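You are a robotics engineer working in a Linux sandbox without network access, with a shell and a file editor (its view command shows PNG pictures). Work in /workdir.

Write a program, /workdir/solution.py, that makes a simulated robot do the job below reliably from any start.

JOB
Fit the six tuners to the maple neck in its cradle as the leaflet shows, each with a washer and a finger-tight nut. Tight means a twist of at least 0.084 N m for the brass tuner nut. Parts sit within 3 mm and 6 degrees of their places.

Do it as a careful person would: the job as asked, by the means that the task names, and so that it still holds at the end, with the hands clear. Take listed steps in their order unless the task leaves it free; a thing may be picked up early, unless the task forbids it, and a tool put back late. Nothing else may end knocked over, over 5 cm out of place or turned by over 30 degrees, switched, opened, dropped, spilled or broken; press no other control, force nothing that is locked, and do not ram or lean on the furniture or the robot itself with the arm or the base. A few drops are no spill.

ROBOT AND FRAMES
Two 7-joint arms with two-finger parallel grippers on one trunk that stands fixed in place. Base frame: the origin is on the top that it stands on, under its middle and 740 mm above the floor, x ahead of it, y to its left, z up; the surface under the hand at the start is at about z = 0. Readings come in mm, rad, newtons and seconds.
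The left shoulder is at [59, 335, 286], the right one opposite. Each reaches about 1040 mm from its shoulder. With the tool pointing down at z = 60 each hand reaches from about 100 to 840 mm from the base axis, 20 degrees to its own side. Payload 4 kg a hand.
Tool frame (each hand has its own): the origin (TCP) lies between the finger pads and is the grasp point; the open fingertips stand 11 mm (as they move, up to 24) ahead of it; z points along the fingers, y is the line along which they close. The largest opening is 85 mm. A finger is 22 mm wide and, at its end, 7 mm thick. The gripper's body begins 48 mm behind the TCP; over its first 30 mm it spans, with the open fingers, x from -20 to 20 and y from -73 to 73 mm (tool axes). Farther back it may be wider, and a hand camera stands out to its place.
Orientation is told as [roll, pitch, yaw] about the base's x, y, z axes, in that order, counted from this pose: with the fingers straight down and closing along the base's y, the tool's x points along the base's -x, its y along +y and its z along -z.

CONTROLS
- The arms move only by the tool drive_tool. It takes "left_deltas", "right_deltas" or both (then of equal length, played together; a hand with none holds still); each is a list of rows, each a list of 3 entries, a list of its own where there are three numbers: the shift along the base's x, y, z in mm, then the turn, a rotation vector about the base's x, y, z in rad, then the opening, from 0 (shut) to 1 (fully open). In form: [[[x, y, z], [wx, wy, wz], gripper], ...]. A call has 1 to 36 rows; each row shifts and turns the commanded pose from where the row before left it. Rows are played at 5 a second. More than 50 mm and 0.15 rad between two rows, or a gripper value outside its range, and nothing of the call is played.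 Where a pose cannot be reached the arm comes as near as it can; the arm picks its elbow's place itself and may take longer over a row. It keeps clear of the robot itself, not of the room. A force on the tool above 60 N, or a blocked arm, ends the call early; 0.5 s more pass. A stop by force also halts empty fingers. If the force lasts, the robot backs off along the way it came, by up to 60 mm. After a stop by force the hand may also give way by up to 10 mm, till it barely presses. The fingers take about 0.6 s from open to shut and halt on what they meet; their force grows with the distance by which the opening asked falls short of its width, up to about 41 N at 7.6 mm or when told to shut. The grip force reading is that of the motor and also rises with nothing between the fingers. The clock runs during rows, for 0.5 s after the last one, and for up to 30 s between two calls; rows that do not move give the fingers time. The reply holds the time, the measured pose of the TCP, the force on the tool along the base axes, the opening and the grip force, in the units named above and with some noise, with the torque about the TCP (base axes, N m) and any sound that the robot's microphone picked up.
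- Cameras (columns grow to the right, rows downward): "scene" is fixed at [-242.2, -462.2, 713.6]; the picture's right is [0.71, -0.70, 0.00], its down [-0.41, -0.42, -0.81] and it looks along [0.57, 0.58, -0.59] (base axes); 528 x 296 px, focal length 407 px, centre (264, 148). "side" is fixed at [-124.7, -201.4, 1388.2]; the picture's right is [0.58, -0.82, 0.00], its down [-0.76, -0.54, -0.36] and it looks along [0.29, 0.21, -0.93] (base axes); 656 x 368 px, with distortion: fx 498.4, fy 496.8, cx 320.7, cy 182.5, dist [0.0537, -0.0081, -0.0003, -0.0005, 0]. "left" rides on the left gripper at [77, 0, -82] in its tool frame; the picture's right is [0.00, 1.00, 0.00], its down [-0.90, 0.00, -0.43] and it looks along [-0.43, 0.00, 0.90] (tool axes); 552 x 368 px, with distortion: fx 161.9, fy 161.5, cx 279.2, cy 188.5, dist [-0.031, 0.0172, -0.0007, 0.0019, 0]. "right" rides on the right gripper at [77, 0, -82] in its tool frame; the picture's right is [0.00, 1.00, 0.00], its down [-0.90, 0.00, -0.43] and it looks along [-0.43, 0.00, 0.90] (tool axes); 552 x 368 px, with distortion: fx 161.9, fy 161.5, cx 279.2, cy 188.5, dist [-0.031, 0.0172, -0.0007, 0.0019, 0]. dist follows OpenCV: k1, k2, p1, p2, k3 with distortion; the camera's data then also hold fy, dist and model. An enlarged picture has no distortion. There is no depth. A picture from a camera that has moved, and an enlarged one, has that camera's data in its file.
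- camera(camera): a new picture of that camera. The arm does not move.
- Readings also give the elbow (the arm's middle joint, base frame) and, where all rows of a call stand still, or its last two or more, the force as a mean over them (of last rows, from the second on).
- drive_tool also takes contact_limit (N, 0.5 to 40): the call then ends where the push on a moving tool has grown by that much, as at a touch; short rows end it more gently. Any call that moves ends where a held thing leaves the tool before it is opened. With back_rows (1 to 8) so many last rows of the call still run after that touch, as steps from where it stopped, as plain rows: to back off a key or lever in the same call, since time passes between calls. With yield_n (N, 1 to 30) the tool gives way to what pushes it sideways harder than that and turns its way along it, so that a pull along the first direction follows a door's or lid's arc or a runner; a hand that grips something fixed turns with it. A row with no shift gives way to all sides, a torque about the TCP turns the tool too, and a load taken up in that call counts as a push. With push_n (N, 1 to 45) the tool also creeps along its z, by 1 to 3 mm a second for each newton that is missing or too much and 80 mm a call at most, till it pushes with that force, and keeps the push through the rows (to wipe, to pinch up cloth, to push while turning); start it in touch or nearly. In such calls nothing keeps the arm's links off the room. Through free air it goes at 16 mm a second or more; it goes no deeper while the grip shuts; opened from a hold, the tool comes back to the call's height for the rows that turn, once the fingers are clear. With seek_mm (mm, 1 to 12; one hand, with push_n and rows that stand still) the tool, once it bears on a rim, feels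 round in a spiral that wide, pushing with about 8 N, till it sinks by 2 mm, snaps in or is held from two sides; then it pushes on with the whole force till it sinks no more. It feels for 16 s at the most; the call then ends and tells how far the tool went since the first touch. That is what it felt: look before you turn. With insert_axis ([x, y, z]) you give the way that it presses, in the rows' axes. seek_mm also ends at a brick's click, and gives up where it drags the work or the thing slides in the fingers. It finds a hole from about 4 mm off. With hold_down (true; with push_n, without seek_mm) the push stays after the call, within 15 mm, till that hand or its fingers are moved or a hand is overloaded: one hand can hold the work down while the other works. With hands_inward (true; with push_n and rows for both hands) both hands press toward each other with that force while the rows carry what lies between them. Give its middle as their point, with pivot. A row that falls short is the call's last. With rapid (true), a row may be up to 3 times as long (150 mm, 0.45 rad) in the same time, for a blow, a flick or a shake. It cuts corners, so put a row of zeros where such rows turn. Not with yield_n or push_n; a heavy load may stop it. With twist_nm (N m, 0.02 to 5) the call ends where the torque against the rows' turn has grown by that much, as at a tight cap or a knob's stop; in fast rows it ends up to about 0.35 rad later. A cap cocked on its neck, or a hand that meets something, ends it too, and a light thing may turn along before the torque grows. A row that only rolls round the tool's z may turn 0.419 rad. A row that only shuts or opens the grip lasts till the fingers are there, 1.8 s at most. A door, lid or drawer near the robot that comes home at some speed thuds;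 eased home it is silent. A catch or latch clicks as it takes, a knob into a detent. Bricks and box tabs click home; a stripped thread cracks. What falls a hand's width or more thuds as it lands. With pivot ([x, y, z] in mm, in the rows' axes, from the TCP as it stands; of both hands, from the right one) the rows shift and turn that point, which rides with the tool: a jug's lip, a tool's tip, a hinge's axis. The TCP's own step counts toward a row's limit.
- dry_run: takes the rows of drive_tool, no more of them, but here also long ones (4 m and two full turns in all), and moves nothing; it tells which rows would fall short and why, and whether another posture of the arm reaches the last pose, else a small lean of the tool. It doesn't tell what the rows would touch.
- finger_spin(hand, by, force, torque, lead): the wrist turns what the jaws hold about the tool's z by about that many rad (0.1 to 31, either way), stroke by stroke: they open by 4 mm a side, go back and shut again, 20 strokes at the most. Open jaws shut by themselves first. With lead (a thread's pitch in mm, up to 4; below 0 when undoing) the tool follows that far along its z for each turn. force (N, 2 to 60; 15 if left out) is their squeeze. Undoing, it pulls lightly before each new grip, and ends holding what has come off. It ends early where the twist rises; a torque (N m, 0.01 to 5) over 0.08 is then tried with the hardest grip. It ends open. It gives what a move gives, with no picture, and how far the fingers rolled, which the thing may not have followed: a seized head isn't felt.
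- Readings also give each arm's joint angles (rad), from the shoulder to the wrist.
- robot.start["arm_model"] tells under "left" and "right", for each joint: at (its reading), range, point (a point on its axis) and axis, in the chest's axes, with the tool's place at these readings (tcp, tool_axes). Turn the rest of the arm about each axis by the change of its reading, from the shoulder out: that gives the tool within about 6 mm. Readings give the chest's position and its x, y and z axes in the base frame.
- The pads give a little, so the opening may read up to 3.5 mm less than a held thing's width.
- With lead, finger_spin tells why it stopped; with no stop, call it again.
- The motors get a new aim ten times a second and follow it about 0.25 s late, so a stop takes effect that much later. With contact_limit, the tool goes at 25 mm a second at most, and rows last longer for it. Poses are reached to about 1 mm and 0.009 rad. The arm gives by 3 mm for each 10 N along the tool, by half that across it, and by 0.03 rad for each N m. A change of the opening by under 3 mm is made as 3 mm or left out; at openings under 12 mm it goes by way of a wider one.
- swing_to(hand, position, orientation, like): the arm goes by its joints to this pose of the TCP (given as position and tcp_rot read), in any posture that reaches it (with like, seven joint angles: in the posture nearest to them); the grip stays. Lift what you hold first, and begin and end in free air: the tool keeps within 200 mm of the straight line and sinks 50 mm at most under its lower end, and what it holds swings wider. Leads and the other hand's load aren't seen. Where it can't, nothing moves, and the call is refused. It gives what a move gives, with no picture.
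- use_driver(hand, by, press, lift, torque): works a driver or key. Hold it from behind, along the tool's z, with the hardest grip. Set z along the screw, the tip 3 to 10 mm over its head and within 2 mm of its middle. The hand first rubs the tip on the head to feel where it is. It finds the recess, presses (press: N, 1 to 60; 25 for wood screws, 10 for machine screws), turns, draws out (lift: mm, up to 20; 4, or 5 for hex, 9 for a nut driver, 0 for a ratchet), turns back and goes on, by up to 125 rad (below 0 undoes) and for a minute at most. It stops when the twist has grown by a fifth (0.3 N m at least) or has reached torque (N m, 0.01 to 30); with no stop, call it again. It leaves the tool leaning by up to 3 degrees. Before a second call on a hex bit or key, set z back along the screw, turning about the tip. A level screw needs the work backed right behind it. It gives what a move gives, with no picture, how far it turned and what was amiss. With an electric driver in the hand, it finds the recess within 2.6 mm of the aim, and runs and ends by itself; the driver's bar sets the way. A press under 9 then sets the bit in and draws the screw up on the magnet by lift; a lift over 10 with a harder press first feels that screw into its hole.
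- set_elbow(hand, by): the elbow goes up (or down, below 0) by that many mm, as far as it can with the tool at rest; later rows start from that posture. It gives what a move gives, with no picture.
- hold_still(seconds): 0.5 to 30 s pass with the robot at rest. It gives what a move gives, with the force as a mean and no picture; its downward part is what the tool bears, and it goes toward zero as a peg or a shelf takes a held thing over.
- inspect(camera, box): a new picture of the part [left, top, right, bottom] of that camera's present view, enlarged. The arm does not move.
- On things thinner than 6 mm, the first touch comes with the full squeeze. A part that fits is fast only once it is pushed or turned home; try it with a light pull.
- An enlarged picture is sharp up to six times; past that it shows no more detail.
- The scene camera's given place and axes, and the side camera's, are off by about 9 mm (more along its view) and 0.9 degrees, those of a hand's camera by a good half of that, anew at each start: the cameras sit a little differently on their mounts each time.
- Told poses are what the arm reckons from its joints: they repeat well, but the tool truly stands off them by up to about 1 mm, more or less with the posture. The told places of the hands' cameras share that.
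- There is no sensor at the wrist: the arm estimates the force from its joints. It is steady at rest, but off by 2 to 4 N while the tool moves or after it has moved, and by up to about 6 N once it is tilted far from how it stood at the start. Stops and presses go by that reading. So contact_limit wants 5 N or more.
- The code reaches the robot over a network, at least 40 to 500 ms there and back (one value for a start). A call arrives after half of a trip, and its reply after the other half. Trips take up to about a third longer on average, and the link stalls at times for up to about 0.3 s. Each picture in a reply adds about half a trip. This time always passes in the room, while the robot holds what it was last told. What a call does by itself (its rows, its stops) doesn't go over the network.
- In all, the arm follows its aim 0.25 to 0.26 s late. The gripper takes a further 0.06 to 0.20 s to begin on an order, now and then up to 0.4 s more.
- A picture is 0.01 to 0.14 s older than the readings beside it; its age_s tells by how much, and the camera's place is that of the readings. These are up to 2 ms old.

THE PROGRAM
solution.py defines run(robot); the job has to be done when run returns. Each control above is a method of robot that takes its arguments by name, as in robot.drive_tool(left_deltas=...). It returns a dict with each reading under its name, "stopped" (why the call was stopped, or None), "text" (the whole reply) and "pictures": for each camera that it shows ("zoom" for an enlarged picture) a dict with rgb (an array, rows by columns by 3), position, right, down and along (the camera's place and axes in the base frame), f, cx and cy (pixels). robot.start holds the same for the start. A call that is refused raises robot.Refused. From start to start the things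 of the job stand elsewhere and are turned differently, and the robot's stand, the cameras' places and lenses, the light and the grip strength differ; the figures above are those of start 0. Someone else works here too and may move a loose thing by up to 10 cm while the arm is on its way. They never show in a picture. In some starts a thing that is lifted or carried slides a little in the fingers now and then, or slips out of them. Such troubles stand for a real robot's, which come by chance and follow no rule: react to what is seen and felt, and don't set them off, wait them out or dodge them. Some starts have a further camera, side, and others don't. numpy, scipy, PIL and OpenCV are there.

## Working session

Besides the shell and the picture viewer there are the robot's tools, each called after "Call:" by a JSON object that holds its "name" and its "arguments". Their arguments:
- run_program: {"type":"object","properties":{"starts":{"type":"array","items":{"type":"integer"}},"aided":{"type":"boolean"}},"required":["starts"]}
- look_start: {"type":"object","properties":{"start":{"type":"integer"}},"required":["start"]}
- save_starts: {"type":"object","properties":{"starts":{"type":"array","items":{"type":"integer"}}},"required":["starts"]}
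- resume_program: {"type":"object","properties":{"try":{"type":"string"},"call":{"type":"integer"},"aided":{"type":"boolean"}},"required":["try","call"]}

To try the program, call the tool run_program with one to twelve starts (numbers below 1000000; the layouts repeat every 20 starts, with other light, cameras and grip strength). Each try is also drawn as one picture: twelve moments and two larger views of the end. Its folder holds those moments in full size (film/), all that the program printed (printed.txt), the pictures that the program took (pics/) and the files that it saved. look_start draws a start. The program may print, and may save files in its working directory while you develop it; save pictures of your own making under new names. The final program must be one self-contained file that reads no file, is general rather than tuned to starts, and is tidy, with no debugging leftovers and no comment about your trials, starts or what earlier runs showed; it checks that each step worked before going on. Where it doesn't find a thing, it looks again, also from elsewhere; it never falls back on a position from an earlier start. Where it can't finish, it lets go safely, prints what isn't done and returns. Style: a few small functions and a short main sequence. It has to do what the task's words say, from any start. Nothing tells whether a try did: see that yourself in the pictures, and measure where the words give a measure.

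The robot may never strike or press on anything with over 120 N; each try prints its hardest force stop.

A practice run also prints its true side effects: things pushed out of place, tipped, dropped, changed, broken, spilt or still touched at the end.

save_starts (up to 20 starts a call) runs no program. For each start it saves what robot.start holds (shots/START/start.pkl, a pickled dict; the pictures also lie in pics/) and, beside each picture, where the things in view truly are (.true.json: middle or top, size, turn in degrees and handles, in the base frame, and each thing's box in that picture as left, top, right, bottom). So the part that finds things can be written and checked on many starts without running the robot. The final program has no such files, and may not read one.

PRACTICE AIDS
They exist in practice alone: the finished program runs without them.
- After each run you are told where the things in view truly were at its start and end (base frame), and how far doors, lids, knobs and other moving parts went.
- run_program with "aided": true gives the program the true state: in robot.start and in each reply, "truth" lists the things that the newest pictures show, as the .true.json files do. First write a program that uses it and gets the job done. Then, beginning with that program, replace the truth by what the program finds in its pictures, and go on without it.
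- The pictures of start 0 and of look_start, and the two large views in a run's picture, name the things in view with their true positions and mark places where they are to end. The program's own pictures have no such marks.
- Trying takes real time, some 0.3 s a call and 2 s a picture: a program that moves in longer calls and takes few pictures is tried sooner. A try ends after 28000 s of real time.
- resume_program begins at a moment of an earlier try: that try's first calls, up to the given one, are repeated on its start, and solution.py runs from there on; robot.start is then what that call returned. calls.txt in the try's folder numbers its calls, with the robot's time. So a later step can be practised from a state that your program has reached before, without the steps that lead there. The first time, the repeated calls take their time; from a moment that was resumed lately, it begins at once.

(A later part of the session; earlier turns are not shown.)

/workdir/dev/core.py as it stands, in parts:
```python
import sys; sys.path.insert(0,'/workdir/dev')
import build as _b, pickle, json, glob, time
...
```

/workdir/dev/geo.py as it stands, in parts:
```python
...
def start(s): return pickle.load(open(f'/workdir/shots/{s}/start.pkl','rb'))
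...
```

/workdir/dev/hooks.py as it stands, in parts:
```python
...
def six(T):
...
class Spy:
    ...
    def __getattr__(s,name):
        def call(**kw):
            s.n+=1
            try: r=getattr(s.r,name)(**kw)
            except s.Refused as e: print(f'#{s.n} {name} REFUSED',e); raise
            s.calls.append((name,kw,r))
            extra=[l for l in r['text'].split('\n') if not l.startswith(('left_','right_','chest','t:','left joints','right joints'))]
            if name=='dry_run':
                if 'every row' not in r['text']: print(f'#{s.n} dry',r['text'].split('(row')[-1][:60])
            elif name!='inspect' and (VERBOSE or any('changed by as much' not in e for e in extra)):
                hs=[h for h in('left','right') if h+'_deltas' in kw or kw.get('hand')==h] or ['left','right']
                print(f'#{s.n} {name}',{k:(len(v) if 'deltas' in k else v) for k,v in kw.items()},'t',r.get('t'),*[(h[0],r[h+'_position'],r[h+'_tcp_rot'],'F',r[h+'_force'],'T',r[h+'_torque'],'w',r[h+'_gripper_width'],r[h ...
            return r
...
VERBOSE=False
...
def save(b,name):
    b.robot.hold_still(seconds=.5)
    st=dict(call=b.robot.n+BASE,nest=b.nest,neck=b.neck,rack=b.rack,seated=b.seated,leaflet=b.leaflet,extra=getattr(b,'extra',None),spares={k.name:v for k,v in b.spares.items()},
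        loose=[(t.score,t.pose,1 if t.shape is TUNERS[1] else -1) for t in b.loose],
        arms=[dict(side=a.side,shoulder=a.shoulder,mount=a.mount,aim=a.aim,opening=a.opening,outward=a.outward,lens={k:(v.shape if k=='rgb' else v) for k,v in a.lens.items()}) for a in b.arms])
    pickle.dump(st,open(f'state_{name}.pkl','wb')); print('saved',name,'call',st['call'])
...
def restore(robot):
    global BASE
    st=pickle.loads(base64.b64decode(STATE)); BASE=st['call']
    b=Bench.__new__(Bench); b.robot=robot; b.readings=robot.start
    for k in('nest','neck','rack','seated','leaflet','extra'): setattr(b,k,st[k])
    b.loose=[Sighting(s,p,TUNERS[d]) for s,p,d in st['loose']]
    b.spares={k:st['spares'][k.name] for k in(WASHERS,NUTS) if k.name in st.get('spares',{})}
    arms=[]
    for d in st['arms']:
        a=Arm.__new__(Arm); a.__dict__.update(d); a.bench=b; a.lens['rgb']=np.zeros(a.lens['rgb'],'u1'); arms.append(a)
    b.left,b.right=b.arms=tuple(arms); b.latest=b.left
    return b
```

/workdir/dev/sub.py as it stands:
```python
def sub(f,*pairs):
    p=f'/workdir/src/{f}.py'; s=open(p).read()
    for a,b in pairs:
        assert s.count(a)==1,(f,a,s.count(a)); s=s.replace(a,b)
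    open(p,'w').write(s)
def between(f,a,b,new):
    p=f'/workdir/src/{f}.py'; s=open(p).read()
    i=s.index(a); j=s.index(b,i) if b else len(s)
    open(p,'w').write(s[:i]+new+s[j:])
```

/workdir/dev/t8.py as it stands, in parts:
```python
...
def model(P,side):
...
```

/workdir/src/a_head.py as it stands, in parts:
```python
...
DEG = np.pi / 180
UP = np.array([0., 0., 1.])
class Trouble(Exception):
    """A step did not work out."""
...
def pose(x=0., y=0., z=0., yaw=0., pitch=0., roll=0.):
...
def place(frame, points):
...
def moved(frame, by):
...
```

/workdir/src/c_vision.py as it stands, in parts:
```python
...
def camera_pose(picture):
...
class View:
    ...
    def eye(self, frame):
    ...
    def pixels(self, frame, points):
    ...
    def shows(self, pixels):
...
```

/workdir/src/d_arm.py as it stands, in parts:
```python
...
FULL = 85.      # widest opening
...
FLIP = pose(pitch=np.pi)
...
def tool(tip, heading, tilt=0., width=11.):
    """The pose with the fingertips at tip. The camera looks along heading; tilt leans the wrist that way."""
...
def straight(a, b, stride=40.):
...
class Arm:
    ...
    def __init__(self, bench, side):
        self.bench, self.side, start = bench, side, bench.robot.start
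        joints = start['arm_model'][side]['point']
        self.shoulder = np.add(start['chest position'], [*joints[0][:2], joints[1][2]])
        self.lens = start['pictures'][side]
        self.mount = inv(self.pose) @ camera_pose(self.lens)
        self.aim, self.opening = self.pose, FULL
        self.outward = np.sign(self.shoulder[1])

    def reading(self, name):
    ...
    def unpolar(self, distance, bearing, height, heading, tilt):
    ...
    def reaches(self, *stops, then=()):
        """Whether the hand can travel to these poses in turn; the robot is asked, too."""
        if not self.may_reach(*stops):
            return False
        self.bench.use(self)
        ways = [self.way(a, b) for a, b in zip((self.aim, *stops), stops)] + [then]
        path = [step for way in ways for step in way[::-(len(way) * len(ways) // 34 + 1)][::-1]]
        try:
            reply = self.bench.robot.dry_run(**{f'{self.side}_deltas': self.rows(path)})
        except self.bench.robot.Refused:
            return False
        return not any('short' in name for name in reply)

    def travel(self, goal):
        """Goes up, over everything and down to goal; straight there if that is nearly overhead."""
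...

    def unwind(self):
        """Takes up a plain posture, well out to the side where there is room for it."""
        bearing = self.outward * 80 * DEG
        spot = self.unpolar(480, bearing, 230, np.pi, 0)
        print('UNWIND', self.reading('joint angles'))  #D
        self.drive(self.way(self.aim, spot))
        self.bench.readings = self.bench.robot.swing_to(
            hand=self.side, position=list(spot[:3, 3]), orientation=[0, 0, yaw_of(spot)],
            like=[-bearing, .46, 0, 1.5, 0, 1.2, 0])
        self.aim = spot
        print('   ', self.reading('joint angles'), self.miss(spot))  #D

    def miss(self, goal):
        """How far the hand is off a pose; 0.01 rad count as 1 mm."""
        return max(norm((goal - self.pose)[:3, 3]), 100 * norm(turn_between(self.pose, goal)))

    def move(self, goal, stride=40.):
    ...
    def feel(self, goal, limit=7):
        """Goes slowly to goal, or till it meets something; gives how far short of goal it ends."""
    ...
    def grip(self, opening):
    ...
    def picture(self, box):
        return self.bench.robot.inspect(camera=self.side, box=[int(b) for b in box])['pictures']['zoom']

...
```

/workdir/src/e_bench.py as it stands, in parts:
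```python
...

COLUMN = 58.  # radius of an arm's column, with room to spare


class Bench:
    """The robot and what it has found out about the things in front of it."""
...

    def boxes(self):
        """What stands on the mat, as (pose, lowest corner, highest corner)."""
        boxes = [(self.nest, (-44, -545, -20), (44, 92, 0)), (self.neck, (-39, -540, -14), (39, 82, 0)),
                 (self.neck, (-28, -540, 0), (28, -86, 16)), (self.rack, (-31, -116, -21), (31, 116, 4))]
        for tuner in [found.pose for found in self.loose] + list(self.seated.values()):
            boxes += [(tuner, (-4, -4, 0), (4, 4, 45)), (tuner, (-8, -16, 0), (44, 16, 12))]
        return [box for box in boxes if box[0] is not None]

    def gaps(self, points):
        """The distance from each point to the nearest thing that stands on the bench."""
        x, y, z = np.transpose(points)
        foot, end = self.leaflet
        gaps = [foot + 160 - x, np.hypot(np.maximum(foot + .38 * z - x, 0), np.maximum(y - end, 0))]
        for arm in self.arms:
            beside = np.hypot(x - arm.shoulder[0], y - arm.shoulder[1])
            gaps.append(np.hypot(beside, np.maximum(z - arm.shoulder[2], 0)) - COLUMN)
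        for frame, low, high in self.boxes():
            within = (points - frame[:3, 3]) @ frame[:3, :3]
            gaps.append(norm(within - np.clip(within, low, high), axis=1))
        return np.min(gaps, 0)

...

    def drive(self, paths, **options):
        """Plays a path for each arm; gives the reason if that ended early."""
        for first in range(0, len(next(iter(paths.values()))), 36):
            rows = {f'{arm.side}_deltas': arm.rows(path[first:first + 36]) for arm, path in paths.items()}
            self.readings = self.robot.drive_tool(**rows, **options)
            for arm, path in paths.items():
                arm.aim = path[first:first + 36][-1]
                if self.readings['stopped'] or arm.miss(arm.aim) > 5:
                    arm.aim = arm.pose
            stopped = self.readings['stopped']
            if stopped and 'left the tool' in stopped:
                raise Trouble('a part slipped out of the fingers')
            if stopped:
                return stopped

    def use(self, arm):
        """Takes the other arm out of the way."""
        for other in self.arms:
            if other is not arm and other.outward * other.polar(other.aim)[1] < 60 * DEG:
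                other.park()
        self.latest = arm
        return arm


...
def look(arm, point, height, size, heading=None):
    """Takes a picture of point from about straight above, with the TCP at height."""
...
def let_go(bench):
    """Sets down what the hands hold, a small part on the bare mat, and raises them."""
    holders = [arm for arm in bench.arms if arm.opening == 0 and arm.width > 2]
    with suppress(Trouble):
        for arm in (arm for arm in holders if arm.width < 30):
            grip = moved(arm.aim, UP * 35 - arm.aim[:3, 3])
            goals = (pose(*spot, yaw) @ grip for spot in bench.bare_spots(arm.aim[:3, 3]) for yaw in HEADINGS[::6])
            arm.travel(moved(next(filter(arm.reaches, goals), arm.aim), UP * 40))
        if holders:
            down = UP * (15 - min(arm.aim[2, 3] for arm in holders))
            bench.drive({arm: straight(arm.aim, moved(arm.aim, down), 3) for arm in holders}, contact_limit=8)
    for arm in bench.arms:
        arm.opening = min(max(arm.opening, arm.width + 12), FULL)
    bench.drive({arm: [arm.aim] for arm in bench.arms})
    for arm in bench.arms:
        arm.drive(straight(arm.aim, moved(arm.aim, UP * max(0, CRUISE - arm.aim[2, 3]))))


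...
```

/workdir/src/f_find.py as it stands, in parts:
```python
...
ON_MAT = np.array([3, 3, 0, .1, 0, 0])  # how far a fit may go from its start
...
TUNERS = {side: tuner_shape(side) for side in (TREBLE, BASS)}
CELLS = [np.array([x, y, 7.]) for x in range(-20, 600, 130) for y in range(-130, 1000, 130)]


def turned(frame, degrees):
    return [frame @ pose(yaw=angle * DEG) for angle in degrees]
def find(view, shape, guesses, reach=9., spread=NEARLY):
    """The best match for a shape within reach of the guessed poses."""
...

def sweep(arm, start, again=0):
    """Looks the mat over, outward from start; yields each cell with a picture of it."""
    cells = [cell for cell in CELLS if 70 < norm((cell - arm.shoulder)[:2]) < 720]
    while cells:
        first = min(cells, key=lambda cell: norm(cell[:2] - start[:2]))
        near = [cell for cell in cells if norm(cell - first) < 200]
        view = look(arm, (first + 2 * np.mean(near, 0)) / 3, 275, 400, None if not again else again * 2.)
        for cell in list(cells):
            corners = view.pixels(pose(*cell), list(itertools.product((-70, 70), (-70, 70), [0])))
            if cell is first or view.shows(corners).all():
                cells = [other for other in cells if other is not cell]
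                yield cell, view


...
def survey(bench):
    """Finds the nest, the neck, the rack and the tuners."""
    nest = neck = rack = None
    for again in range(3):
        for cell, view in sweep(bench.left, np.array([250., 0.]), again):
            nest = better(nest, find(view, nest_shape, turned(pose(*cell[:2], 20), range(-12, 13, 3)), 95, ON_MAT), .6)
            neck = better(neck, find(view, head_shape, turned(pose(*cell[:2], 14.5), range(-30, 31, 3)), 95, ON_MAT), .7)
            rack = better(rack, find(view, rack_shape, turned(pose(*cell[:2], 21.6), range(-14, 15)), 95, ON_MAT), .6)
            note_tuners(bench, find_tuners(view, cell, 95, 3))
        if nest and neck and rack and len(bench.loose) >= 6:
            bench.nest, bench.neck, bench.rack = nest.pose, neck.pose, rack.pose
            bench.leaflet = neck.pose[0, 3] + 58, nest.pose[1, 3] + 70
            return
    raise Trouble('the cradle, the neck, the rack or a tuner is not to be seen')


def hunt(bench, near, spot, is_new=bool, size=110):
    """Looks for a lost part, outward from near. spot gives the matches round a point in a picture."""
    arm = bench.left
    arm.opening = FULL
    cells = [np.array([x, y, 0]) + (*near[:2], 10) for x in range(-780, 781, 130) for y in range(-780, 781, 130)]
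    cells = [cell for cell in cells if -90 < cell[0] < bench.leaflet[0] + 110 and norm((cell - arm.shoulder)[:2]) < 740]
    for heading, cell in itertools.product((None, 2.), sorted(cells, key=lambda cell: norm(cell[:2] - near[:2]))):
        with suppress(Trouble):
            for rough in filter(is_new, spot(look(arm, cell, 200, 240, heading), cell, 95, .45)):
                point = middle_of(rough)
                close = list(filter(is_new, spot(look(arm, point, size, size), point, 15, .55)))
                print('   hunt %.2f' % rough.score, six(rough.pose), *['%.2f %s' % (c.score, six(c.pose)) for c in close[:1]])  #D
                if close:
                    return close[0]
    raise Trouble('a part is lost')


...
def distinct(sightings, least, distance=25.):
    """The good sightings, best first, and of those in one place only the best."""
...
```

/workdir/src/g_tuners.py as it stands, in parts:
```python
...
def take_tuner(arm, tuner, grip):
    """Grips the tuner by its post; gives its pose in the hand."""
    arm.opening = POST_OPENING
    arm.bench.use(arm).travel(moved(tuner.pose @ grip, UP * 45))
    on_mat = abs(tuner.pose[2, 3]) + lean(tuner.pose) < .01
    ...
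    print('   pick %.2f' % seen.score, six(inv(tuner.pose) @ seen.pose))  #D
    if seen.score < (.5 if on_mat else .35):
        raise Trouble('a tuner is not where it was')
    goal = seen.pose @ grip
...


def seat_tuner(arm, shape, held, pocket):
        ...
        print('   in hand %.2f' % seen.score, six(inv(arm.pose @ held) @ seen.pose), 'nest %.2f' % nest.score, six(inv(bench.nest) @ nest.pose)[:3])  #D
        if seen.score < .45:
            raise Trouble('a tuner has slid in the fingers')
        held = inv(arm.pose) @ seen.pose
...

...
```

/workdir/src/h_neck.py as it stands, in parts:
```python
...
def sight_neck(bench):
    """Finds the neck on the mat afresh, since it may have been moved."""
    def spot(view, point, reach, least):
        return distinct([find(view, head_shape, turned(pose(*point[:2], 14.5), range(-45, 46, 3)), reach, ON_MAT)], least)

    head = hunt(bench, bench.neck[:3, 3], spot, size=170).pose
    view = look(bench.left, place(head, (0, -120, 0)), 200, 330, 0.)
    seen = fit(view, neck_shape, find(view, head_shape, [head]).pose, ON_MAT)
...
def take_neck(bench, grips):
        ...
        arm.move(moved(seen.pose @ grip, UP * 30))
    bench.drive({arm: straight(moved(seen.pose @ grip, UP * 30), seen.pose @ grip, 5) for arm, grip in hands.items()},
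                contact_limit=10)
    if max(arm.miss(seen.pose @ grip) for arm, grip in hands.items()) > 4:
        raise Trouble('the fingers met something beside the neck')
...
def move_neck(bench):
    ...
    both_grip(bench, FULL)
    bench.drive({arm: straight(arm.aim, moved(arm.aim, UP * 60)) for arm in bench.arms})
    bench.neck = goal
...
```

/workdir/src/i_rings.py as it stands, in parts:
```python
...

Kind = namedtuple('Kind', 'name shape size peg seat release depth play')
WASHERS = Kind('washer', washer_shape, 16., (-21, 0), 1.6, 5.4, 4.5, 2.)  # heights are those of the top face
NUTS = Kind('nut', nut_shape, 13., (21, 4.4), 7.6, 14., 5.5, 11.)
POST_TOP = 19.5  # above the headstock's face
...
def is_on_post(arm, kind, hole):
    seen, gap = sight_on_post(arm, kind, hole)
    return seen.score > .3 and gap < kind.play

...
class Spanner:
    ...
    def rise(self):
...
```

```bash
cd /workdir; cp -r src src_028; cat > /tmp/p1.py <<'E'
import sys; sys.path.insert(0,'/workdir/dev')
from sub import *
# A
sub('d_arm',
("""        self.bench, self.side, start = bench, side, bench.robot.start
        joints = start['arm_model'][side]['point']
        self.shoulder = np.add(start['chest position'], [*joints[0][:2], joints[1][2]])
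        self.lens = start['pictures'][side]
        self.mount = inv(self.pose) @ camera_pose(self.lens)
        self.aim, self.opening = self.pose, FULL
""","""        self.bench, self.side, start = bench, side, bench.robot.start
        self.model, self.lens = start['arm_model'][side], start['pictures'][side]
        self.joints = np.add(start['chest position'], self.model['point'])
        self.shoulder = np.r_[self.joints[0, :2], self.joints[1, 2]]
        self.mount = inv(self.pose) @ camera_pose(self.lens)
        self.home, self.aim, self.opening = self.pose, self.pose, FULL
"""),
("""        try:
            reply = self.bench.robot.dry_run(**{f'{self.side}_deltas': self.rows(path)})
        except self.bench.robot.Refused:
            return False
        return not any('short' in name for name in reply)
""","""        with suppress(Trouble):
            reply = self.bench.call('dry_run', **{f'{self.side}_deltas': self.rows(path)})
            return not any('short' in name for name in reply)
        return False
"""),
("""        return self.bench.robot.inspect(camera=self.side, box=[int(b) for b in box])['pictures']['zoom']""",
"""        return self.bench.call('inspect', camera=self.side, box=[int(b) for b in box])['pictures']['zoom']"""))
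between('d_arm','    def unwind(self):','    def miss(self','''    def pose_at(self, angles):
        """Where the tool is at these joint angles."""
        frame = np.eye(4)
        for point, axis, turn in zip(self.joints, self.model['axis'], angles - self.model['at']):
            spin = pose(*point)
            spin[:3, :3] = Rotation.from_rotvec(np.multiply(axis, turn)).as_matrix()
            frame = frame @ spin @ pose(*-point)
        return frame @ self.home

    def unwind(self):
        """Swings to a plain posture in small steps, well out to the side where there is room for it."""
        bearing = self.outward * 80 * DEG
        print('UNWIND', self.reading('joint angles'))  #D
        self.drive(self.way(self.aim, self.unpolar(480, bearing, 280, np.pi, 0)))
        wound, plain = np.array(self.reading('joint angles')), np.array([-bearing, .4, 0, 1.4, 0, 1.35, 0])
        for angles in np.linspace(wound, plain, int(abs(plain - wound).max() / .8) + 2)[1:]:
            goal = self.pose_at(angles)
            self.bench.readings = self.bench.call(
                'swing_to', hand=self.side, position=list(goal[:3, 3]), like=list(angles),
                orientation=list(Rotation.from_matrix((goal @ FLIP)[:3, :3]).as_euler('xyz')))
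            self.aim = self.pose
            print('   ', self.reading('joint angles'), self.miss(goal))  #D

''')
# B, D, E
sub('e_bench',
("""COLUMN = 58.  # radius of an arm's column, with room to spare
""","""COLUMN = 58.  # radius of the robot's columns, with room to spare
MAST = -40., 0., 900.  # the top of the one that carries its head
"""),
("""        for arm in self.arms:
            beside = np.hypot(x - arm.shoulder[0], y - arm.shoulder[1])
            gaps.append(np.hypot(beside, np.maximum(z - arm.shoulder[2], 0)) - COLUMN)
""","""        for top in (self.left.shoulder, self.right.shoulder, MAST):
            gaps.append(norm([x - top[0], y - top[1], np.maximum(z - top[2], 0)], axis=0) - COLUMN)
"""),
("""    def boxes(self):""","""    def call(self, control, **details):
        try:
            return getattr(self.robot, control)(**details)
        except self.robot.Refused as refusal:
            raise Trouble(f'the robot refused a call ({refusal})') from None

    def boxes(self):"""),
("""            down = UP * (15 - min(arm.aim[2, 3] for arm in holders))
            bench.drive({arm: straight(arm.aim, moved(arm.aim, down), 3) for arm in holders}, contact_limit=8)
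""","""            bench.shift(holders, UP * (15 - min(arm.aim[2, 3] for arm in holders)), 3, contact_limit=8)
"""))
between('e_bench','    def drive(self, paths','    def use(self','''    def drive(self, paths, **options):
        """Plays a path for each arm; gives the reason if that was stopped."""
        for first in range(0, len(next(iter(paths.values()))), 36):
            rows = {f'{arm.side}_deltas': arm.rows(path[first:first + 36]) for arm, path in paths.items()}
            self.readings = self.call('drive_tool', **rows, **options)
            stopped, held_up = self.readings['stopped'], False
            for arm, path in paths.items():
                arm.aim = path[first:first + 36][-1]
                if stopped or arm.miss(arm.aim) > 5:
                    arm.aim, held_up = arm.pose, True
            if stopped and 'left the tool' in stopped:
                raise Trouble('a part slipped out of the fingers')
            if held_up:
                return stopped

    def shift(self, arms, by, stride=40., **options):
        way = straight(pose(), pose(*by), stride)
        return self.drive({arm: [step @ arm.aim for step in way] for arm in arms}, **options)

''')
sub('h_neck',
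("""    bench.drive({arm: straight(moved(seen.pose @ grip, UP * 30), seen.pose @ grip, 5) for arm, grip in hands.items()},
                contact_limit=10)
""","""    bench.shift(hands, UP * -30, 5, contact_limit=10)
"""),
("""    bench.drive({arm: straight(arm.aim, moved(arm.aim, UP * 60)) for arm in bench.arms})""","""    bench.shift(bench.arms, UP * 60)"""),
("""    def spot(view, point, reach, least):
        return distinct([find(view, head_shape, turned(pose(*point[:2], 14.5), range(-45, 46, 3)), reach, ON_MAT)], least)

    head = hunt(bench, bench.neck[:3, 3], spot, size=170).pose
""","""    head = find_again(bench, 'neck', head_shape, pose(*bench.neck[:2, 3], 14.5), 200)
"""))
sub('i_rings',
("""    def spot(view, point, reach, least):
        return distinct([find(view, rack_shape, turned(pose(*point[:2], 21.6), range(-30, 31)), reach, ON_MAT)], least)

    bench.rack = hunt(bench, bench.rack[:3, 3], spot, size=230).pose
""","""    bench.rack = find_again(bench, 'rack', rack_shape, bench.rack, 330)
"""),
("""'name shape size peg seat release depth play')
WASHERS = Kind('washer', washer_shape, 16., (-21, 0), 1.6, 5.4, 4.5, 2.)  # heights are those of the top face
NUTS = Kind('nut', nut_shape, 13., (21, 4.4), 7.6, 14., 5.5, 11.)""",
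"""'name shape size peg seat release depth play least')
WASHERS = Kind('washer', washer_shape, 16., (-21, 0), 1.6, 5.4, 4.5, 2., .3)  # heights are those of the top face
NUTS = Kind('nut', nut_shape, 13., (21, 4.4), 7.6, 14., 5.5, 11., .36)"""),
("return seen.score > .3 and gap < kind.play","return seen.score > kind.least and gap < kind.play"))
sub('g_tuners',("if seen.score < (.5 if on_mat else .35):","if seen.score < .3:"),("if seen.score < .45:\n            raise Trouble('a tuner has slid","if seen.score < .28:\n            raise Trouble('a tuner has slid"))
sub('f_find',
("""        view = look(arm, (first + 2 * np.mean(near, 0)) / 3, 275, 400, None if not again else again * 2.)
        for cell in list(cells):
            corners = view.pixels(pose(*cell), list(itertools.product((-70, 70), (-70, 70), [0])))
            if cell is first or view.shows(corners).all():
                cells = [other for other in cells if other is not cell]
                yield cell, view
""","""        shown = [first]
        with suppress(Trouble):
            view = look(arm, (first + 2 * np.mean(near, 0)) / 3, 275, 400, heading)
            shown += [cell for cell in cells if cell is not first and view.shows(view.pixels(pose(*cell), CORNERS)).all()]
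            yield from ((cell, view) for cell in shown)
        cells = [cell for cell in cells if not any(cell is other for other in shown)]
"""),
("def sweep(arm, start, again=0):","def sweep(arm, start, heading):"),
("""    for again in range(3):
        for cell, view in sweep(bench.left, np.array([250., 0.]), again):""","""    for heading in LOOKS:
        for cell, view in sweep(bench.left, np.array([250., 0.]), heading):"""),
("""for y in range(-130, 1000, 130)]
""","""for y in range(-130, 1000, 130)]
CORNERS = list(itertools.product((-70, 70), (-70, 70), [0]))  # of a cell
LOOKS = None, 2., 4.  # the headings from which to look: the handiest, then others
"""),
("""def hunt(bench,""","""def find_again(bench, name, shape, frame, size):
    \"\"\"Finds a large thing afresh, from high up and then from right over it.\"\"\"
    bench.left.opening = FULL
    for heading in LOOKS:
        with suppress(Trouble):
            view = look(bench.left, frame[:3, 3], 275, 480, heading)
            rough = find(view, shape, turned(frame, np.arange(-42, 43, 1.5)), 125, ON_MAT)
            view = look(bench.left, rough.pose[:3, 3], 220, size, heading)
            seen = find(view, shape, turned(rough.pose, (-1, 0, 1)), 50, ON_MAT)
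            print('   again %.2f %.2f' % (rough.score, seen.score), six(inv(frame) @ seen.pose))  #D
            if seen.score > .6:
                return seen.pose
    raise Trouble(f'the {name} is not to be seen')


def hunt(bench,"""))
E
python3 /tmp/p1.py
python3 - <<'E'
import re
p='/workdir/dev/hooks.py'; s=open(p).read()
s=s.replace("dict(side=a.side,","dict(side=a.side,model=a.model,joints=a.joints,home=a.home,")
s=s.replace("a.__dict__.update(d);","a.__dict__.update(OLD[d['side']]); a.__dict__.update(d);")
import pickle,numpy as np
st=pickle.load(open('/workdir/shots/0/start.pkl','rb'))
old={}
for h in('left','right'):
    m=st['arm_model'][h]; H=np.diag([-1.,1,-1,1]); H[:3,3]=st[h+'_position']
    old[h]=dict(model=m,joints=np.add(st['chest position'],m['point']).tolist(),home=H.tolist())
s+="OLD=%r\nfor _d in OLD.values(): _d['joints']=np.array(_d['joints']); _d['home']=np.array(_d['home'])\n"%old
open(p,'w').write(s)
E
cat > dev/t18.py <<'E'
from core import *
class R: start=pickle.load(open('/workdir/shots/0/start.pkl','rb')); Refused=Exception
b=Bench(R); a=b.left
for q,p in(([1.096,-0.665,2.098,1.515,0.578,1.306,-0.463],[143.0,802.8,230.6]),([-0.792,0.609,1.009,1.531,2.611,-1.293,-2.679],[144.3,801.1,229.4]),([-0.604,0.476,-0.508,2.416,2.943,-0.773,-0.531],[195.8,262.7,111.8])):
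    q=np.array(q); print(six(a.pose_at(q)@FLIP),p)
    plain=np.array([-80*DEG,.4,0,1.4,0,1.35,0])
    if p[1]>700:
      for x in np.linspace(q,plain,int(abs(plain-q).max()/.8)+2)[1:]: print('    ',six(a.pose_at(x)@FLIP))
E
cd dev; python3 t18.py
```

```text
[142.95 802.76 230.36 -99.66  -0.45   0.27] [143.0, 802.8, 230.6]
     [ 97.63 788.53 409.95 -94.55  18.43   4.77]
     [118.84 754.47 481.89 -98.4   25.66  -4.54]
     [ 152.55  769.21  417.31 -102.07   15.8   -10.75]
     [143.19 790.   292.27 -99.98  -0.5   -0.01]
[144.98 801.57 229.58 -99.57   0.2    0.09] [144.3, 801.1, 229.4]
     [ 232.66 1025.25  334.91 -116.65   49.15   -2.54]
     [ 113.3  1103.26  445.7  -119.85   66.97  -32.68]
     [  15.78 1001.21  363.78  -91.51   42.88  -24.76]
     [143.19 790.   292.27 -99.98  -0.5   -0.01]
[195.65 262.97 111.71  45.82  33.45   0.27] [195.8, 262.7, 111.8]
```

```bash
cd /workdir
sed -n 248,256p runs/028_start6/calls.txt | cut -c1-160
cat > dev/e10.py <<'E'
def main(robot):
    global VERBOSE
    b=restore(robot); VERBOSE=False
    for a in b.arms: a.aim=a.pose; a.opening=max(a.width,12)
    b.use(b.right); a=b.right
    def truth():
        w=[d for d in b.readings['truth'] if 'washer' in d['name'] and d['centre'][1]>250]
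        return [(d['centre'],d['tilt']) for d in w]
    N=b.neck; W=pose(251,316,N[2,3]+1.6)
    def see(W):
        v=a.view(W[:3,3],110); s=find(v,washer_shape,[W],12,np.array([3,3,0,0,0,0])); n=find(v,posts_shape,[N],4)
        print('see %.2f %.2f'%(s.score,n.score),place(inv(n.pose),s.pose[:3,3]),truth())
        return s.pose,n.pose
    H=0.
    def above(W,h=25): a.opening=30; a.travel(tool(W[:3,3]+UP*h,H,0,30))
    def drag(W,way,sink=2.):
        a.opening=0; p=W[:3,3]
        a.move(tool(p+UP*8,H,0,0)); a.grip(0)
        a.move(tool(p-UP*sink,H,0,0),2); print('  pressed',a.pose[:3,3]-tool(p,H,0,0)[:3,3],a.reading('force'))
        for q in way:
            a.drive(straight(a.aim,tool(np.r_[q[:2],p[2]-sink],H,0,0),3)); print('  at',a.pose[:3,3]-tool(np.r_[q[:2],p[2]],H,0,0)[:3,3],a.reading('force'))
        a.rise(10)
        W=pose(*way[-1][:2],p[2]); above(W); return W
    above(W); W,n=see(W)
    W=drag(W,[place(n,(0,-21,0)),place(n,(-28,-21,0))]); W,n=see(W)
    for e in (6,4.5,3.5,2.5,1.5):
        W=drag(W,[place(n,(-36.8+e,-21,0))]); W,n=see(W)
        w=place(inv(n),W[:3,3]); print('e',w[0]+36.8)
        g=tool(place(n,(-36.8-11.7,w[1],1.6-4.5)),H,0,16)
        a.opening=27; a.move(moved(g,UP*12)); print('  short',a.feel(g))
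        a.grip(0); print('  width',a.width,a.reading('finger_force'))
        if a.width>5:
            a.rise(15); print('  lifted',a.width,truth()); a.view(W[:3,3]+UP*15,70); a.move(g,3)
        a.grip(27); a.rise(20); above(W); W,n=see(W)
E
python3 dev/build.py dev/hooks.py runs/028_start6/state_fit_neck.pkl dev/e10.py
```

```text
248 455.0 s drive_tool
249 456.1 s drive_tool
250 458.6 s drive_tool
251 459.8 s drive_tool
252 460.6 s drive_tool
253 461.3 s drive_tool
254 466.6 s drive_tool
255 467.4 s drive_tool
256 468.2 s drive_tool
resume at call 192
```

Call:
{"name": "resume_program", "arguments": {"try": "028_start6", "call": 253, "aided": true}}

```text
start 6: the program ran to its end; ended at 529 s after 36 calls; force stops 0; side effects: none; picture: runs/029_start6/film.png
truly, at the start (base frame, mm): fretted maple neck middle [465.0, 113.0, 15.0], turned -89.0 degrees; bass side tuner middle [368.0, 307.0, 22.0], turned 76.0 degrees; tuner washer middle [336.0, 174.0, 21.0], turned -88.0 degrees; bass side tuner middle [460.0, 502.0, 22.0], turned -123.0 degrees; tuner washer middle [338.0, 134.0, 21.0], turned -88.0 degrees; bass side tuner middle [555.0, 465.0, 22.0], turned -18.0 degrees; tuner washer middle [339.0, 94.0, 21.0], turned -88.0 degrees; treble side tuner middle [30.0, 481.0, 22.0], turned -47.0 degrees; tuner washer middle [341.0, 54.0, 21.0], turned -88.0 degrees; treble side tuner middle [304.0, 502.0, 22.0], turned 91.0 degrees; tuner washer middle [342.0, 14.0, 21.0], turned -88.0 degrees; treble side tuner middle [122.0, 437.0, 22.0], turned -33.0 degrees; tuner washer middle [344.0, -26.0, 21.0], turned -88.0 degrees; brass tuner nut middle [378.0, 176.0, 23.0], turned -88.0 degrees; brass tuner nut middle [380.0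, 136.0, 23.0], turned -88.0 degrees; brass tuner nut middle [381.0, 96.0, 23.0], turned -88.0 degrees
truly, at the end (base frame, mm): fretted maple neck middle [257.0, 118.0, 40.0], turned -90.0 degrees; bass side tuner middle [296.0, 302.0, 36.0], turned -90.0 degrees; tuner washer middle [228.0, 326.0, 40.0], turned -66.0 degrees; bass side tuner middle [296.0, 343.0, 36.0], turned -91.0 degrees; tuner washer middle [338.0, 134.0, 21.0], turned -88.0 degrees; bass side tuner middle [297.0, 385.0, 36.0], turned -90.0 degrees; tuner washer middle [339.0, 94.0, 21.0], turned -88.0 degrees; treble side tuner middle [218.0, 301.0, 36.0], turned -89.0 degrees; tuner washer middle [341.0, 54.0, 21.0], turned -88.0 degrees; treble side tuner middle [218.0, 344.0, 36.0], turned -90.0 degrees; tuner washer middle [342.0, 14.0, 21.0], turned -88.0 degrees; treble side tuner middle [218.0, 386.0, 36.0], turned -90.0 degrees; tuner washer middle [344.0, -26.0, 21.0], turned -88.0 degrees; brass tuner nut middle [378.0, 176.0, 23.0], turned -88.0 degrees; brass tuner nut middle [380.0, 136.0, 23.0], turned -88.0 degrees; brass tuner nut middle [381.0, 96.0, 23.0], turned -88.0 degrees
Traceback (most recent call last): | run | main | above | travel | unwind | call | <run_path>.Trouble: the robot refused a call (it found no way there; nothing moved)
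real 37 calls 36
```

```bash
cd /workdir; cat runs/029_start6/log.txt | cut -c1-330; python3 dev/calls.py 029_start6 right 1-40 | cut -c1-220
```

```text
see 0.38 0.56 [ -5.75 -31.25   1.53] [([251.0, 316.0, 40.0], 0)]
  pressed [-0.58  0.17 -0.54] [-0.6, -0.9, 3.1]
  at [-0.33 -0.18 -0.54] [-0.3, -2.1, 3.8]
  at [ 1.17  0.22 -0.54] [3.0, -1.6, 4.0]
see 0.44 0.38 [-22.49 -23.83   1.53] [([234.0, 324.0, 40.0], 0)]
  pressed [-0.32  0.65 -0.54] [0.5, 1.0, 5.4]
  at [ 1.78  0.21 -0.54] [2.8, 0.1, 5.2]
see 0.45 0.35 [-28.36 -21.91   1.48] [([228.0, 326.0, 40.0], 0)]
e 8.43838250725473
#28 drive_tool {'right_deltas': 1} t 516.3 ('r', [216.0, 326.5, 80.5], [0.0, 0.004, 0.0], 'F', [0.4, 1.3, -0.8], 'T', [-0.14, 0.03, -0.04], 'w', 26.9, 0.1) ["right hand out of reach, approached as far as the arm can: row 1 (row 1: the arm would meet the robot's body; short by 11.0 mm and 0.0 rad)"]
#29 drive_tool {'right_deltas': 1} t 517.1 ('r', [215.9, 326.5, 80.5], [0.0, 0.004, 0.0], 'F', [0.3, 1.3, -0.7], 'T', [-0.12, 0.01, -0.03], 'w', 26.9, 0.2) ["right hand out of reach, approached as far as the arm can: row 1 (row 1: the arm would meet the robot's body; short by 11.0 mm and 0.0 rad)"]
  short 19.850018903830538
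  width 0.0 27.4
#34 drive_tool {'right_deltas': 7} t 525.3 ('r', [214.9, 326.2, 120.4], [0.0, 0.004, 0.0], 'F', [1.2, 0.1, -1.5], 'T', [-0.05, 0.14, -0.06], 'w', 30.0, 0.1) ['right hand out of reach, approached as far as the arm can: row 1 (row 1: the arm would meet the other arm; short by 13.0 mm and 0.0 rad)']
UNWIND [1.25, 1.077, -0.288, 0.705, 0.255, 1.384, 1.703]
#35 drive_tool {'right_deltas': 36} t 528.9 ('r', [214.9, 326.1, 120.1], [0.0, 0.004, 0.0], 'F', [1.3, 0.1, -1.5], 'T', [-0.04, 0.15, -0.06], 'w', 30.0, 0.1) ['right hand out of reach, approached as far as the arm can: row 1 (row 1: the arm would meet the other arm; short by 40.0 mm and 0.0 rad)']
#36 swing_to REFUSED it found no way there; nothing moved
Traceback (most recent call last): | run | main | above | travel | unwind | call | <run_path>.Trouble: the robot refused a call (it found no way there; nothing moved)
1 drive |t 465.4 199.6 -629.0 230.8 yaw 2.011 F 0.6 -0.8 -0.8 Tz -0.2 w 51.2 0.0 
2 drive 36 [107.29 216.48 -39.98] [-0.    0.    1.44] 30.0 |t 475.8 306.1 -412.2 192.5 yaw -2.838 F 0.1 -0.5 0.0 Tz -0.12 w 30.0 0.0 
3 drive 36 [-20.2  210.74 -41.12] [ 0.   -0.    1.48] 30.0 |t 483.7 285.6 -201.5 152.2 yaw -1.36 F 0.2 0.6 -0.5 Tz -0.1 w 30.0 0.2 
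4 drive 34 [-35.49 517.97 -37.7 ] [0.   0.   1.36] 30.0 |t 491.2 251.0 316.5 116.4 yaw -0.007 F -0.1 0.1 -2.6 Tz -0.09 w 30.0 0.1 
5 drive 1 [  0.     0.   -22.29] [0. 0. 0.] 30.0 |t 492.1 251.6 316.6 94.2 yaw -0.007 F 0.2 0.8 -1.3 Tz -0.07 w 30.0 0.1 
6 drive 1 [-0.6  -0.6  -4.49] [-0.    0.    0.01] 30.0 |t 492.9 250.1 316.0 90.1 yaw 0.002 F -0.1 0.2 -1.0 Tz 0.05 w 30.0 0.1 
8 drive 1 [ -0.22   0.63 -16.46] [ 0. -0. -0.] 0.0 |t 494.4 250.1 316.3 73.3 yaw 0.002 F -0.1 -0.7 -1.4 Tz -0.07 w 0.0 25.8 
9 drive 1 [0. 0. 0.] [0. 0. 0.] 0.0 |t 495.2 250.1 316.3 73.3 yaw 0.002 F -0.2 -0.6 -1.6 Tz -0.07 w 0.0 25.9 
10 drive 6 [  0.   0. -10.] [0. 0. 0.] 0.0 |t 497.0 250.2 316.8 64.8 yaw 0.002 F -0.1 -0.9 1.2 Tz 0.03 w 0.0 23.5 
11 drive 1 [ 0.58 -0.17 -1.56] [-0. -0. -0.] 0.0 |t 497.8 250.2 316.8 64.7 yaw 0.002 F -0.6 -0.9 3.1 Tz 0.03 w 0.0 24.1 
12 drive 4 [ 5.75 10.25  0.  ] [-0.  0.  0.] 0.0 |t 499.2 256.2 326.7 64.7 yaw 0.0 F -0.3 -2.1 3.8 Tz -0.04 w 0.0 23.9 
13 drive 10 [-28.  -0.   0.] [0. 0. 0.] 0.0 |t 501.8 229.7 327.1 64.7 yaw 0.002 F 3.0 -1.6 4.0 Tz -0.12 w 0.0 25.2 
14 drive 1 [ 0.  0. 10.] [0. 0. 0.] 0.0 |t 502.7 228.1 326.5 70.3 yaw 0.002 F 0.6 -0.6 -1.2 Tz -0.13 w 0.0 25.7 
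15 drive 1 [0.43 0.38 2.94] [-0. -0. -0.] 0.0 |t 503.5 228.6 326.8 74.6 yaw -0.007 F 0.9 -0.8 -1.4 Tz -0.12 w 0.0 25.0 
16 drive 1 [ 0.    0.   16.46] [-0.  0.  0.] 30.0 |t 504.8 228.8 326.8 91.2 yaw -0.007 F 1.0 -0.1 -0.7 Tz -0.11 w 30.0 0.0 
17 drive 1 [-0.27  0.08 -1.49] [0.01 0.   0.01] 30.0 |t 505.6 229.1 327.6 90.2 yaw 0.0 F 1.1 0.7 -0.5 Tz -0.2 w 30.0 0.1 
19 drive 1 [  5.08  -2.93 -16.46] [ 0. -0.  0.] 0.0 |t 507.1 233.8 324.4 72.4 yaw 0.002 F 2.1 1.0 0.5 Tz -0.14 w 0.0 27.8 
20 drive 1 [0. 0. 0.] [0. 0. 0.] 0.0 |t 508.0 233.7 324.4 72.6 yaw 0.002 F 2.1 0.9 0.5 Tz -0.15 w 0.0 27.7 
21 drive 6 [  0.   0. -10.] [0. 0. 0.] 0.0 |t 509.8 233.3 324.4 64.8 yaw 0.002 F 1.1 0.0 3.0 Tz 0.01 w 0.0 23.8 
22 drive 1 [ 0.32 -0.45 -1.56] [-0. -0. -0.] 0.0 |t 510.6 233.3 324.6 64.7 yaw 0.002 F 0.5 1.0 5.4 Tz 0.0 w 0.0 24.2 
23 drive 3 [-8.3   2.85  0.  ] [-0.  0.  0.] 0.0 |t 511.8 227.1 327.0 64.7 yaw 0.0 F 2.8 0.1 5.2 Tz -0.02 w 0.0 23.6 
24 drive 1 [ 0.  0. 10.] [0. 0. 0.] 0.0 |t 512.5 225.2 326.4 70.9 yaw 0.0 F 0.7 0.6 -1.0 Tz -0.18 w 0.0 27.4 
25 drive 1 [0.12 0.39 2.34] [-0. -0.  0.] 0.0 |t 513.5 225.7 326.8 73.0 yaw 0.0 F 1.1 0.5 -0.4 Tz -0.18 w 0.0 27.3 
26 drive 1 [ 0.    0.   16.46] [ 0. -0. -0.] 30.0 |t 514.8 225.9 326.8 90.3 yaw 0.0 F -0.1 0.7 -1.1 Tz -0.18 w 30.0 0.1 
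28 drive 1 [-17.81  -0.79 -16.63] [-0.  0.  0.] 27.0 |t 516.3 216.0 326.5 80.5 yaw 0.0 F 0.4 1.3 -0.8 Tz -0.04 w 26.9 0.1 
29 drive 1 [-8.49 -0.5  -7.42] [ 0. -0.  0.] 27.0 |t 517.1 215.9 326.5 80.5 yaw 0.0 F 0.3 1.3 -0.7 Tz -0.03 w 26.9 0.2 
30 drive 16 [ -8.39  -0.5  -19.42] [ 0. -0.  0.] 27.0 contact_limit=7 |t 520.9 214.9 326.2 79.5 yaw 0.0 F 0.5 1.3 -0.8 Tz -0.01 w 26.9 0.0 
31 drive 1 [0. 0. 0.] [0. 0. 0.] 0.0 |t 522.0 214.9 326.2 79.4 yaw 0.0 F 0.6 1.3 -0.7 Tz -0.01 w 0.0 27.4 
32 drive 1 [0. 0. 0.] [0. 0. 0.] 27.0 |t 523.2 214.9 326.2 79.4 yaw 0.0 F 0.6 1.3 -0.8 Tz -0.01 w 26.9 0.0 
33 drive 1 [ 0.  0. 20.] [0. 0. 0.] 27.0 |t 524.0 214.7 325.6 98.5 yaw 0.0 F 0.9 1.3 -2.5 Tz -0.18 w 26.9 0.0 
34 drive 7 [12.75 -0.26 12.5 ] [-0. -0.  0.] 30.0 |t 525.3 214.9 326.2 120.4 yaw 0.0 F 1.2 0.1 -1.5 Tz -0.06 w 30.0 0.1 
35 drive 36 [  47.32 -492.23   98.89] [-0.   -0.   -1.09] 30.0 |t 528.9 214.9 326.1 120.1 yaw 0.0 F 1.3 0.1 -1.5 Tz -0.06 w 30.0 0.1 
```

```bash
cd /workdir; cat > dev/e10.py <<'E'
def main(robot):
    global VERBOSE
    b=restore(robot); VERBOSE=False
    for a in b.arms: a.aim=a.pose; a.opening=max(a.width,12)
    a=b.right
    for d in ((45,0,0),(10,0,0),(0,0,-20),(0,-45,0),(0,0,40),(30,-30,0)):
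        print(d,robot.dry_run(right_deltas=[[list(d),[0,0,0],.3]])['text'][:150].replace('\n',' '))
    a.drive([moved(a.aim,(45,0,0))]); print(a.pose[:3,3])
    if a.pose[0,3]<230: a.drive([moved(a.aim,(20,0,-25))]); print(a.pose[:3,3])
    def truth():
        w=[d for d in b.readings['truth'] if 'washer' in d['name'] and d['centre'][1]>250]
        return [(d['centre'],d['tilt']) for d in w]
    N=b.neck; W=pose(228,326,N[2,3]+1.6)
    def see(W):
        v=a.view(W[:3,3],110); s=find(v,washer_shape,[W],16,np.array([3,3,0,0,0,0])); n=find(v,posts_shape,[N],4)
        print('see %.2f %.2f'%(s.score,n.score),place(inv(n.pose),s.pose[:3,3]),truth())
        return s.pose,n.pose
    H=0.
    def above(W,h=25): a.opening=40; a.travel(tool(W[:3,3]+UP*h,H,0,40))
    def drag(W,way,sink=2.,stride=3):
        a.opening=0; p=W[:3,3]
        a.move(tool(p+UP*8,H,0,0)); a.grip(0)
        a.drive(straight(a.aim,tool(p-UP*sink,H,0,0),2)); print('  pressed',a.pose[:3,3]-tool(p,H,0,0)[:3,3],a.reading('force'))
        for q in way:
            a.drive(straight(a.aim,tool(np.r_[q[:2],p[2]-sink],H,0,0),stride)); print('  at',a.pose[:3,3]-tool(np.r_[q[:2],p[2]],H,0,0)[:3,3],a.reading('force'))
        a.rise(10)
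        W=pose(*way[-1][:2],p[2]); above(W); return W
    above(W); W,n=see(W)
    W=drag(W,[place(n,(0,-21,0))],3.5); W,n=see(W)
    W=drag(W,[place(n,(0,55,0))],3.5); W,n=see(W)
    W=drag(W,[place(n,(0,-21,0))],6,6); W,n=see(W)
    W=drag(W,[place(n,(25,-21,0))],3.5); W,n=see(W)
    for e in (5,4,3,2,1):
        W=drag(W,[place(n,(36.8-e,-21,0))],3.5); W,n=see(W)
        w=place(inv(n),W[:3,3]); print('e',36.8-w[0])
        g=tool(place(n,(36.8+11.7,w[1],1.6-4.5)),H,0,16)
        a.opening=27; a.move(moved(g,UP*12)); print('  short',a.feel(g))
        a.grip(0); print('  width',a.width,a.reading('finger_force'))
        if a.width>5:
            a.rise(15); print('  lifted',a.width,truth()); a.view(W[:3,3]+UP*15,70); a.move(g,3)
        a.grip(27); a.rise(20); above(W); W,n=see(W)
E
python3 dev/build.py dev/hooks.py runs/028_start6/state_fit_neck.pkl dev/e10.py; tail -3 runs/029_start6/calls.txt
```

```text
resume at call 192
286 524.0 s drive_tool
287 525.3 s drive_tool
288 528.9 s drive_tool
```

Call:
{"name": "resume_program", "arguments": {"try": "029_start6", "call": 288, "aided": true}}

```text
start 6: the program ran to its end; ended at 602 s after 33 calls; force stops 0; side effects: none; picture: runs/030_start6/film.png
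truly, at the start (base frame, mm): fretted maple neck middle [465.0, 113.0, 15.0], turned -89.0 degrees; bass side tuner middle [368.0, 307.0, 22.0], turned 76.0 degrees; tuner washer middle [336.0, 174.0, 21.0], turned -88.0 degrees; bass side tuner middle [460.0, 502.0, 22.0], turned -123.0 degrees; tuner washer middle [338.0, 134.0, 21.0], turned -88.0 degrees; bass side tuner middle [555.0, 465.0, 22.0], turned -18.0 degrees; tuner washer middle [339.0, 94.0, 21.0], turned -88.0 degrees; treble side tuner middle [30.0, 481.0, 22.0], turned -47.0 degrees; tuner washer middle [341.0, 54.0, 21.0], turned -88.0 degrees; treble side tuner middle [304.0, 502.0, 22.0], turned 91.0 degrees; tuner washer middle [342.0, 14.0, 21.0], turned -88.0 degrees; treble side tuner middle [122.0, 437.0, 22.0], turned -33.0 degrees; tuner washer middle [344.0, -26.0, 21.0], turned -88.0 degrees; brass tuner nut middle [378.0, 176.0, 23.0], turned -88.0 degrees; brass tuner nut middle [380.0, 136.0, 23.0], turned -88.0 degrees; brass tuner nut middle [381.0, 96.0, 23.0], turned -88.0 degrees
truly, at the end (base frame, mm): fretted maple neck middle [257.0, 118.0, 40.0], turned -90.0 degrees; bass side tuner middle [297.0, 302.0, 36.0], turned -90.0 degrees; tuner washer middle [251.0, 352.0, 40.0], turned -66.0 degrees; bass side tuner middle [297.0, 343.0, 36.0], turned -91.0 degrees; tuner washer middle [338.0, 134.0, 21.0], turned -88.0 degrees; bass side tuner middle [297.0, 386.0, 36.0], turned -90.0 degrees; tuner washer middle [339.0, 94.0, 21.0], turned -88.0 degrees; treble side tuner middle [218.0, 301.0, 36.0], turned -89.0 degrees; tuner washer middle [341.0, 54.0, 21.0], turned -88.0 degrees; treble side tuner middle [218.0, 344.0, 36.0], turned -90.0 degrees; tuner washer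 middle [342.0, 14.0, 21.0], turned -88.0 degrees; treble side tuner middle [218.0, 386.0, 36.0], turned -90.0 degrees; tuner washer middle [344.0, -26.0, 21.0], turned -88.0 degrees; brass tuner nut middle [378.0, 176.0, 23.0], turned -88.0 degrees; brass tuner nut middle [381.0, 96.0, 23.0], turned -88.0 degrees; brass tuner nut middle [383.0, 56.0, 23.0], turned -88.0 degrees
Traceback (most recent call last): | run | main | drag | above | travel | <run_path>.Trouble: the right hand did not get to its place
real 43 calls 33
```

```bash
cd /workdir; cat runs/030_start6/log.txt | cut -c1-230
```

```text
(45, 0, 0) every row is in reach
(10, 0, 0) every row is in reach
(0, 0, -20) every row is in reach
(0, -45, 0) every row is in reach
#5 dry  1: the arm would meet the other arm; short by 40.0 mm and 0
(0, 0, 40) right hand would fall short: row 1 (row 1: the arm would meet the other arm; short by 40.0 mm and 0.0 rad; no clear posture reaches the last pose from
(30, -30, 0) every row is in reach
[261.  325.9 119.4]
see 0.39 0.45 [-28.69 -21.86   1.59] [([228.0, 326.0, 40.0], 0)]
  pressed [ 0.23  0.77 -0.44] [-0.2, 0.1, 3.6]
  at [ 0.14  0.96 -0.54] [-1.2, -0.3, 5.5]
see 0.44 0.50 [ -8.46 -20.78   1.45] [([248.0, 327.0, 40.0], 0)]
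  pressed [ 0.11  0.15 -0.44] [1.7, -1.1, 4.2]
#21 drive_tool {'right_deltas': 26} t 550.6 ('r', [253.5, 375.0, 63.3], [0.002, -0.007, 0.002], 'F', [1.0, -2.7, 3.2], 'T', [0.04, -0.07, 0.01], 'w', 0.0, 24.1) ['right hand out of reach, approached as far as the arm can: row 18 (
  at [ -2.92 -27.84  -1.94] [1.0, -2.7, 3.2]
#24 drive_tool {'right_deltas': 3} t 553.7 ('r', [253.2, 374.1, 82.8], [0.007, -0.009, 0.002], 'F', [0.3, 1.7, -1.2], 'T', [-0.09, -0.04, -0.14], 'w', 39.9, 0.0) ['right hand out of reach, approached as far as the arm can: row 1 (
UNWIND [1.302, 1.422, -0.267, 0.019, 0.274, 1.691, 1.836]
    [-0.023, 0.552, 0.791, 1.405, -0.38, 1.436, 0.332] 0.6747258399585562
    [0.658, 0.469, 0.349, 1.401, -0.171, 1.389, 0.148] 0.41536491904846545
    [1.389, 0.403, -0.01, 1.395, 0.005, 1.356, -0.009] 0.5796819553731122
#33 drive_tool {'right_deltas': 15} t 602.3 ('r', [185.2, 247.6, 215.8], [-0.005, -0.005, -1.009], 'F', [0.2, 0.2, -1.2], 'T', [0.08, -0.07, 0.0], 'w', 39.9, 0.0) ['right hand out of reach, approached as far as the arm can: row 7 
Traceback (most recent call last): | run | main | drag | above | travel | <run_path>.Trouble: the right hand did not get to its place
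```

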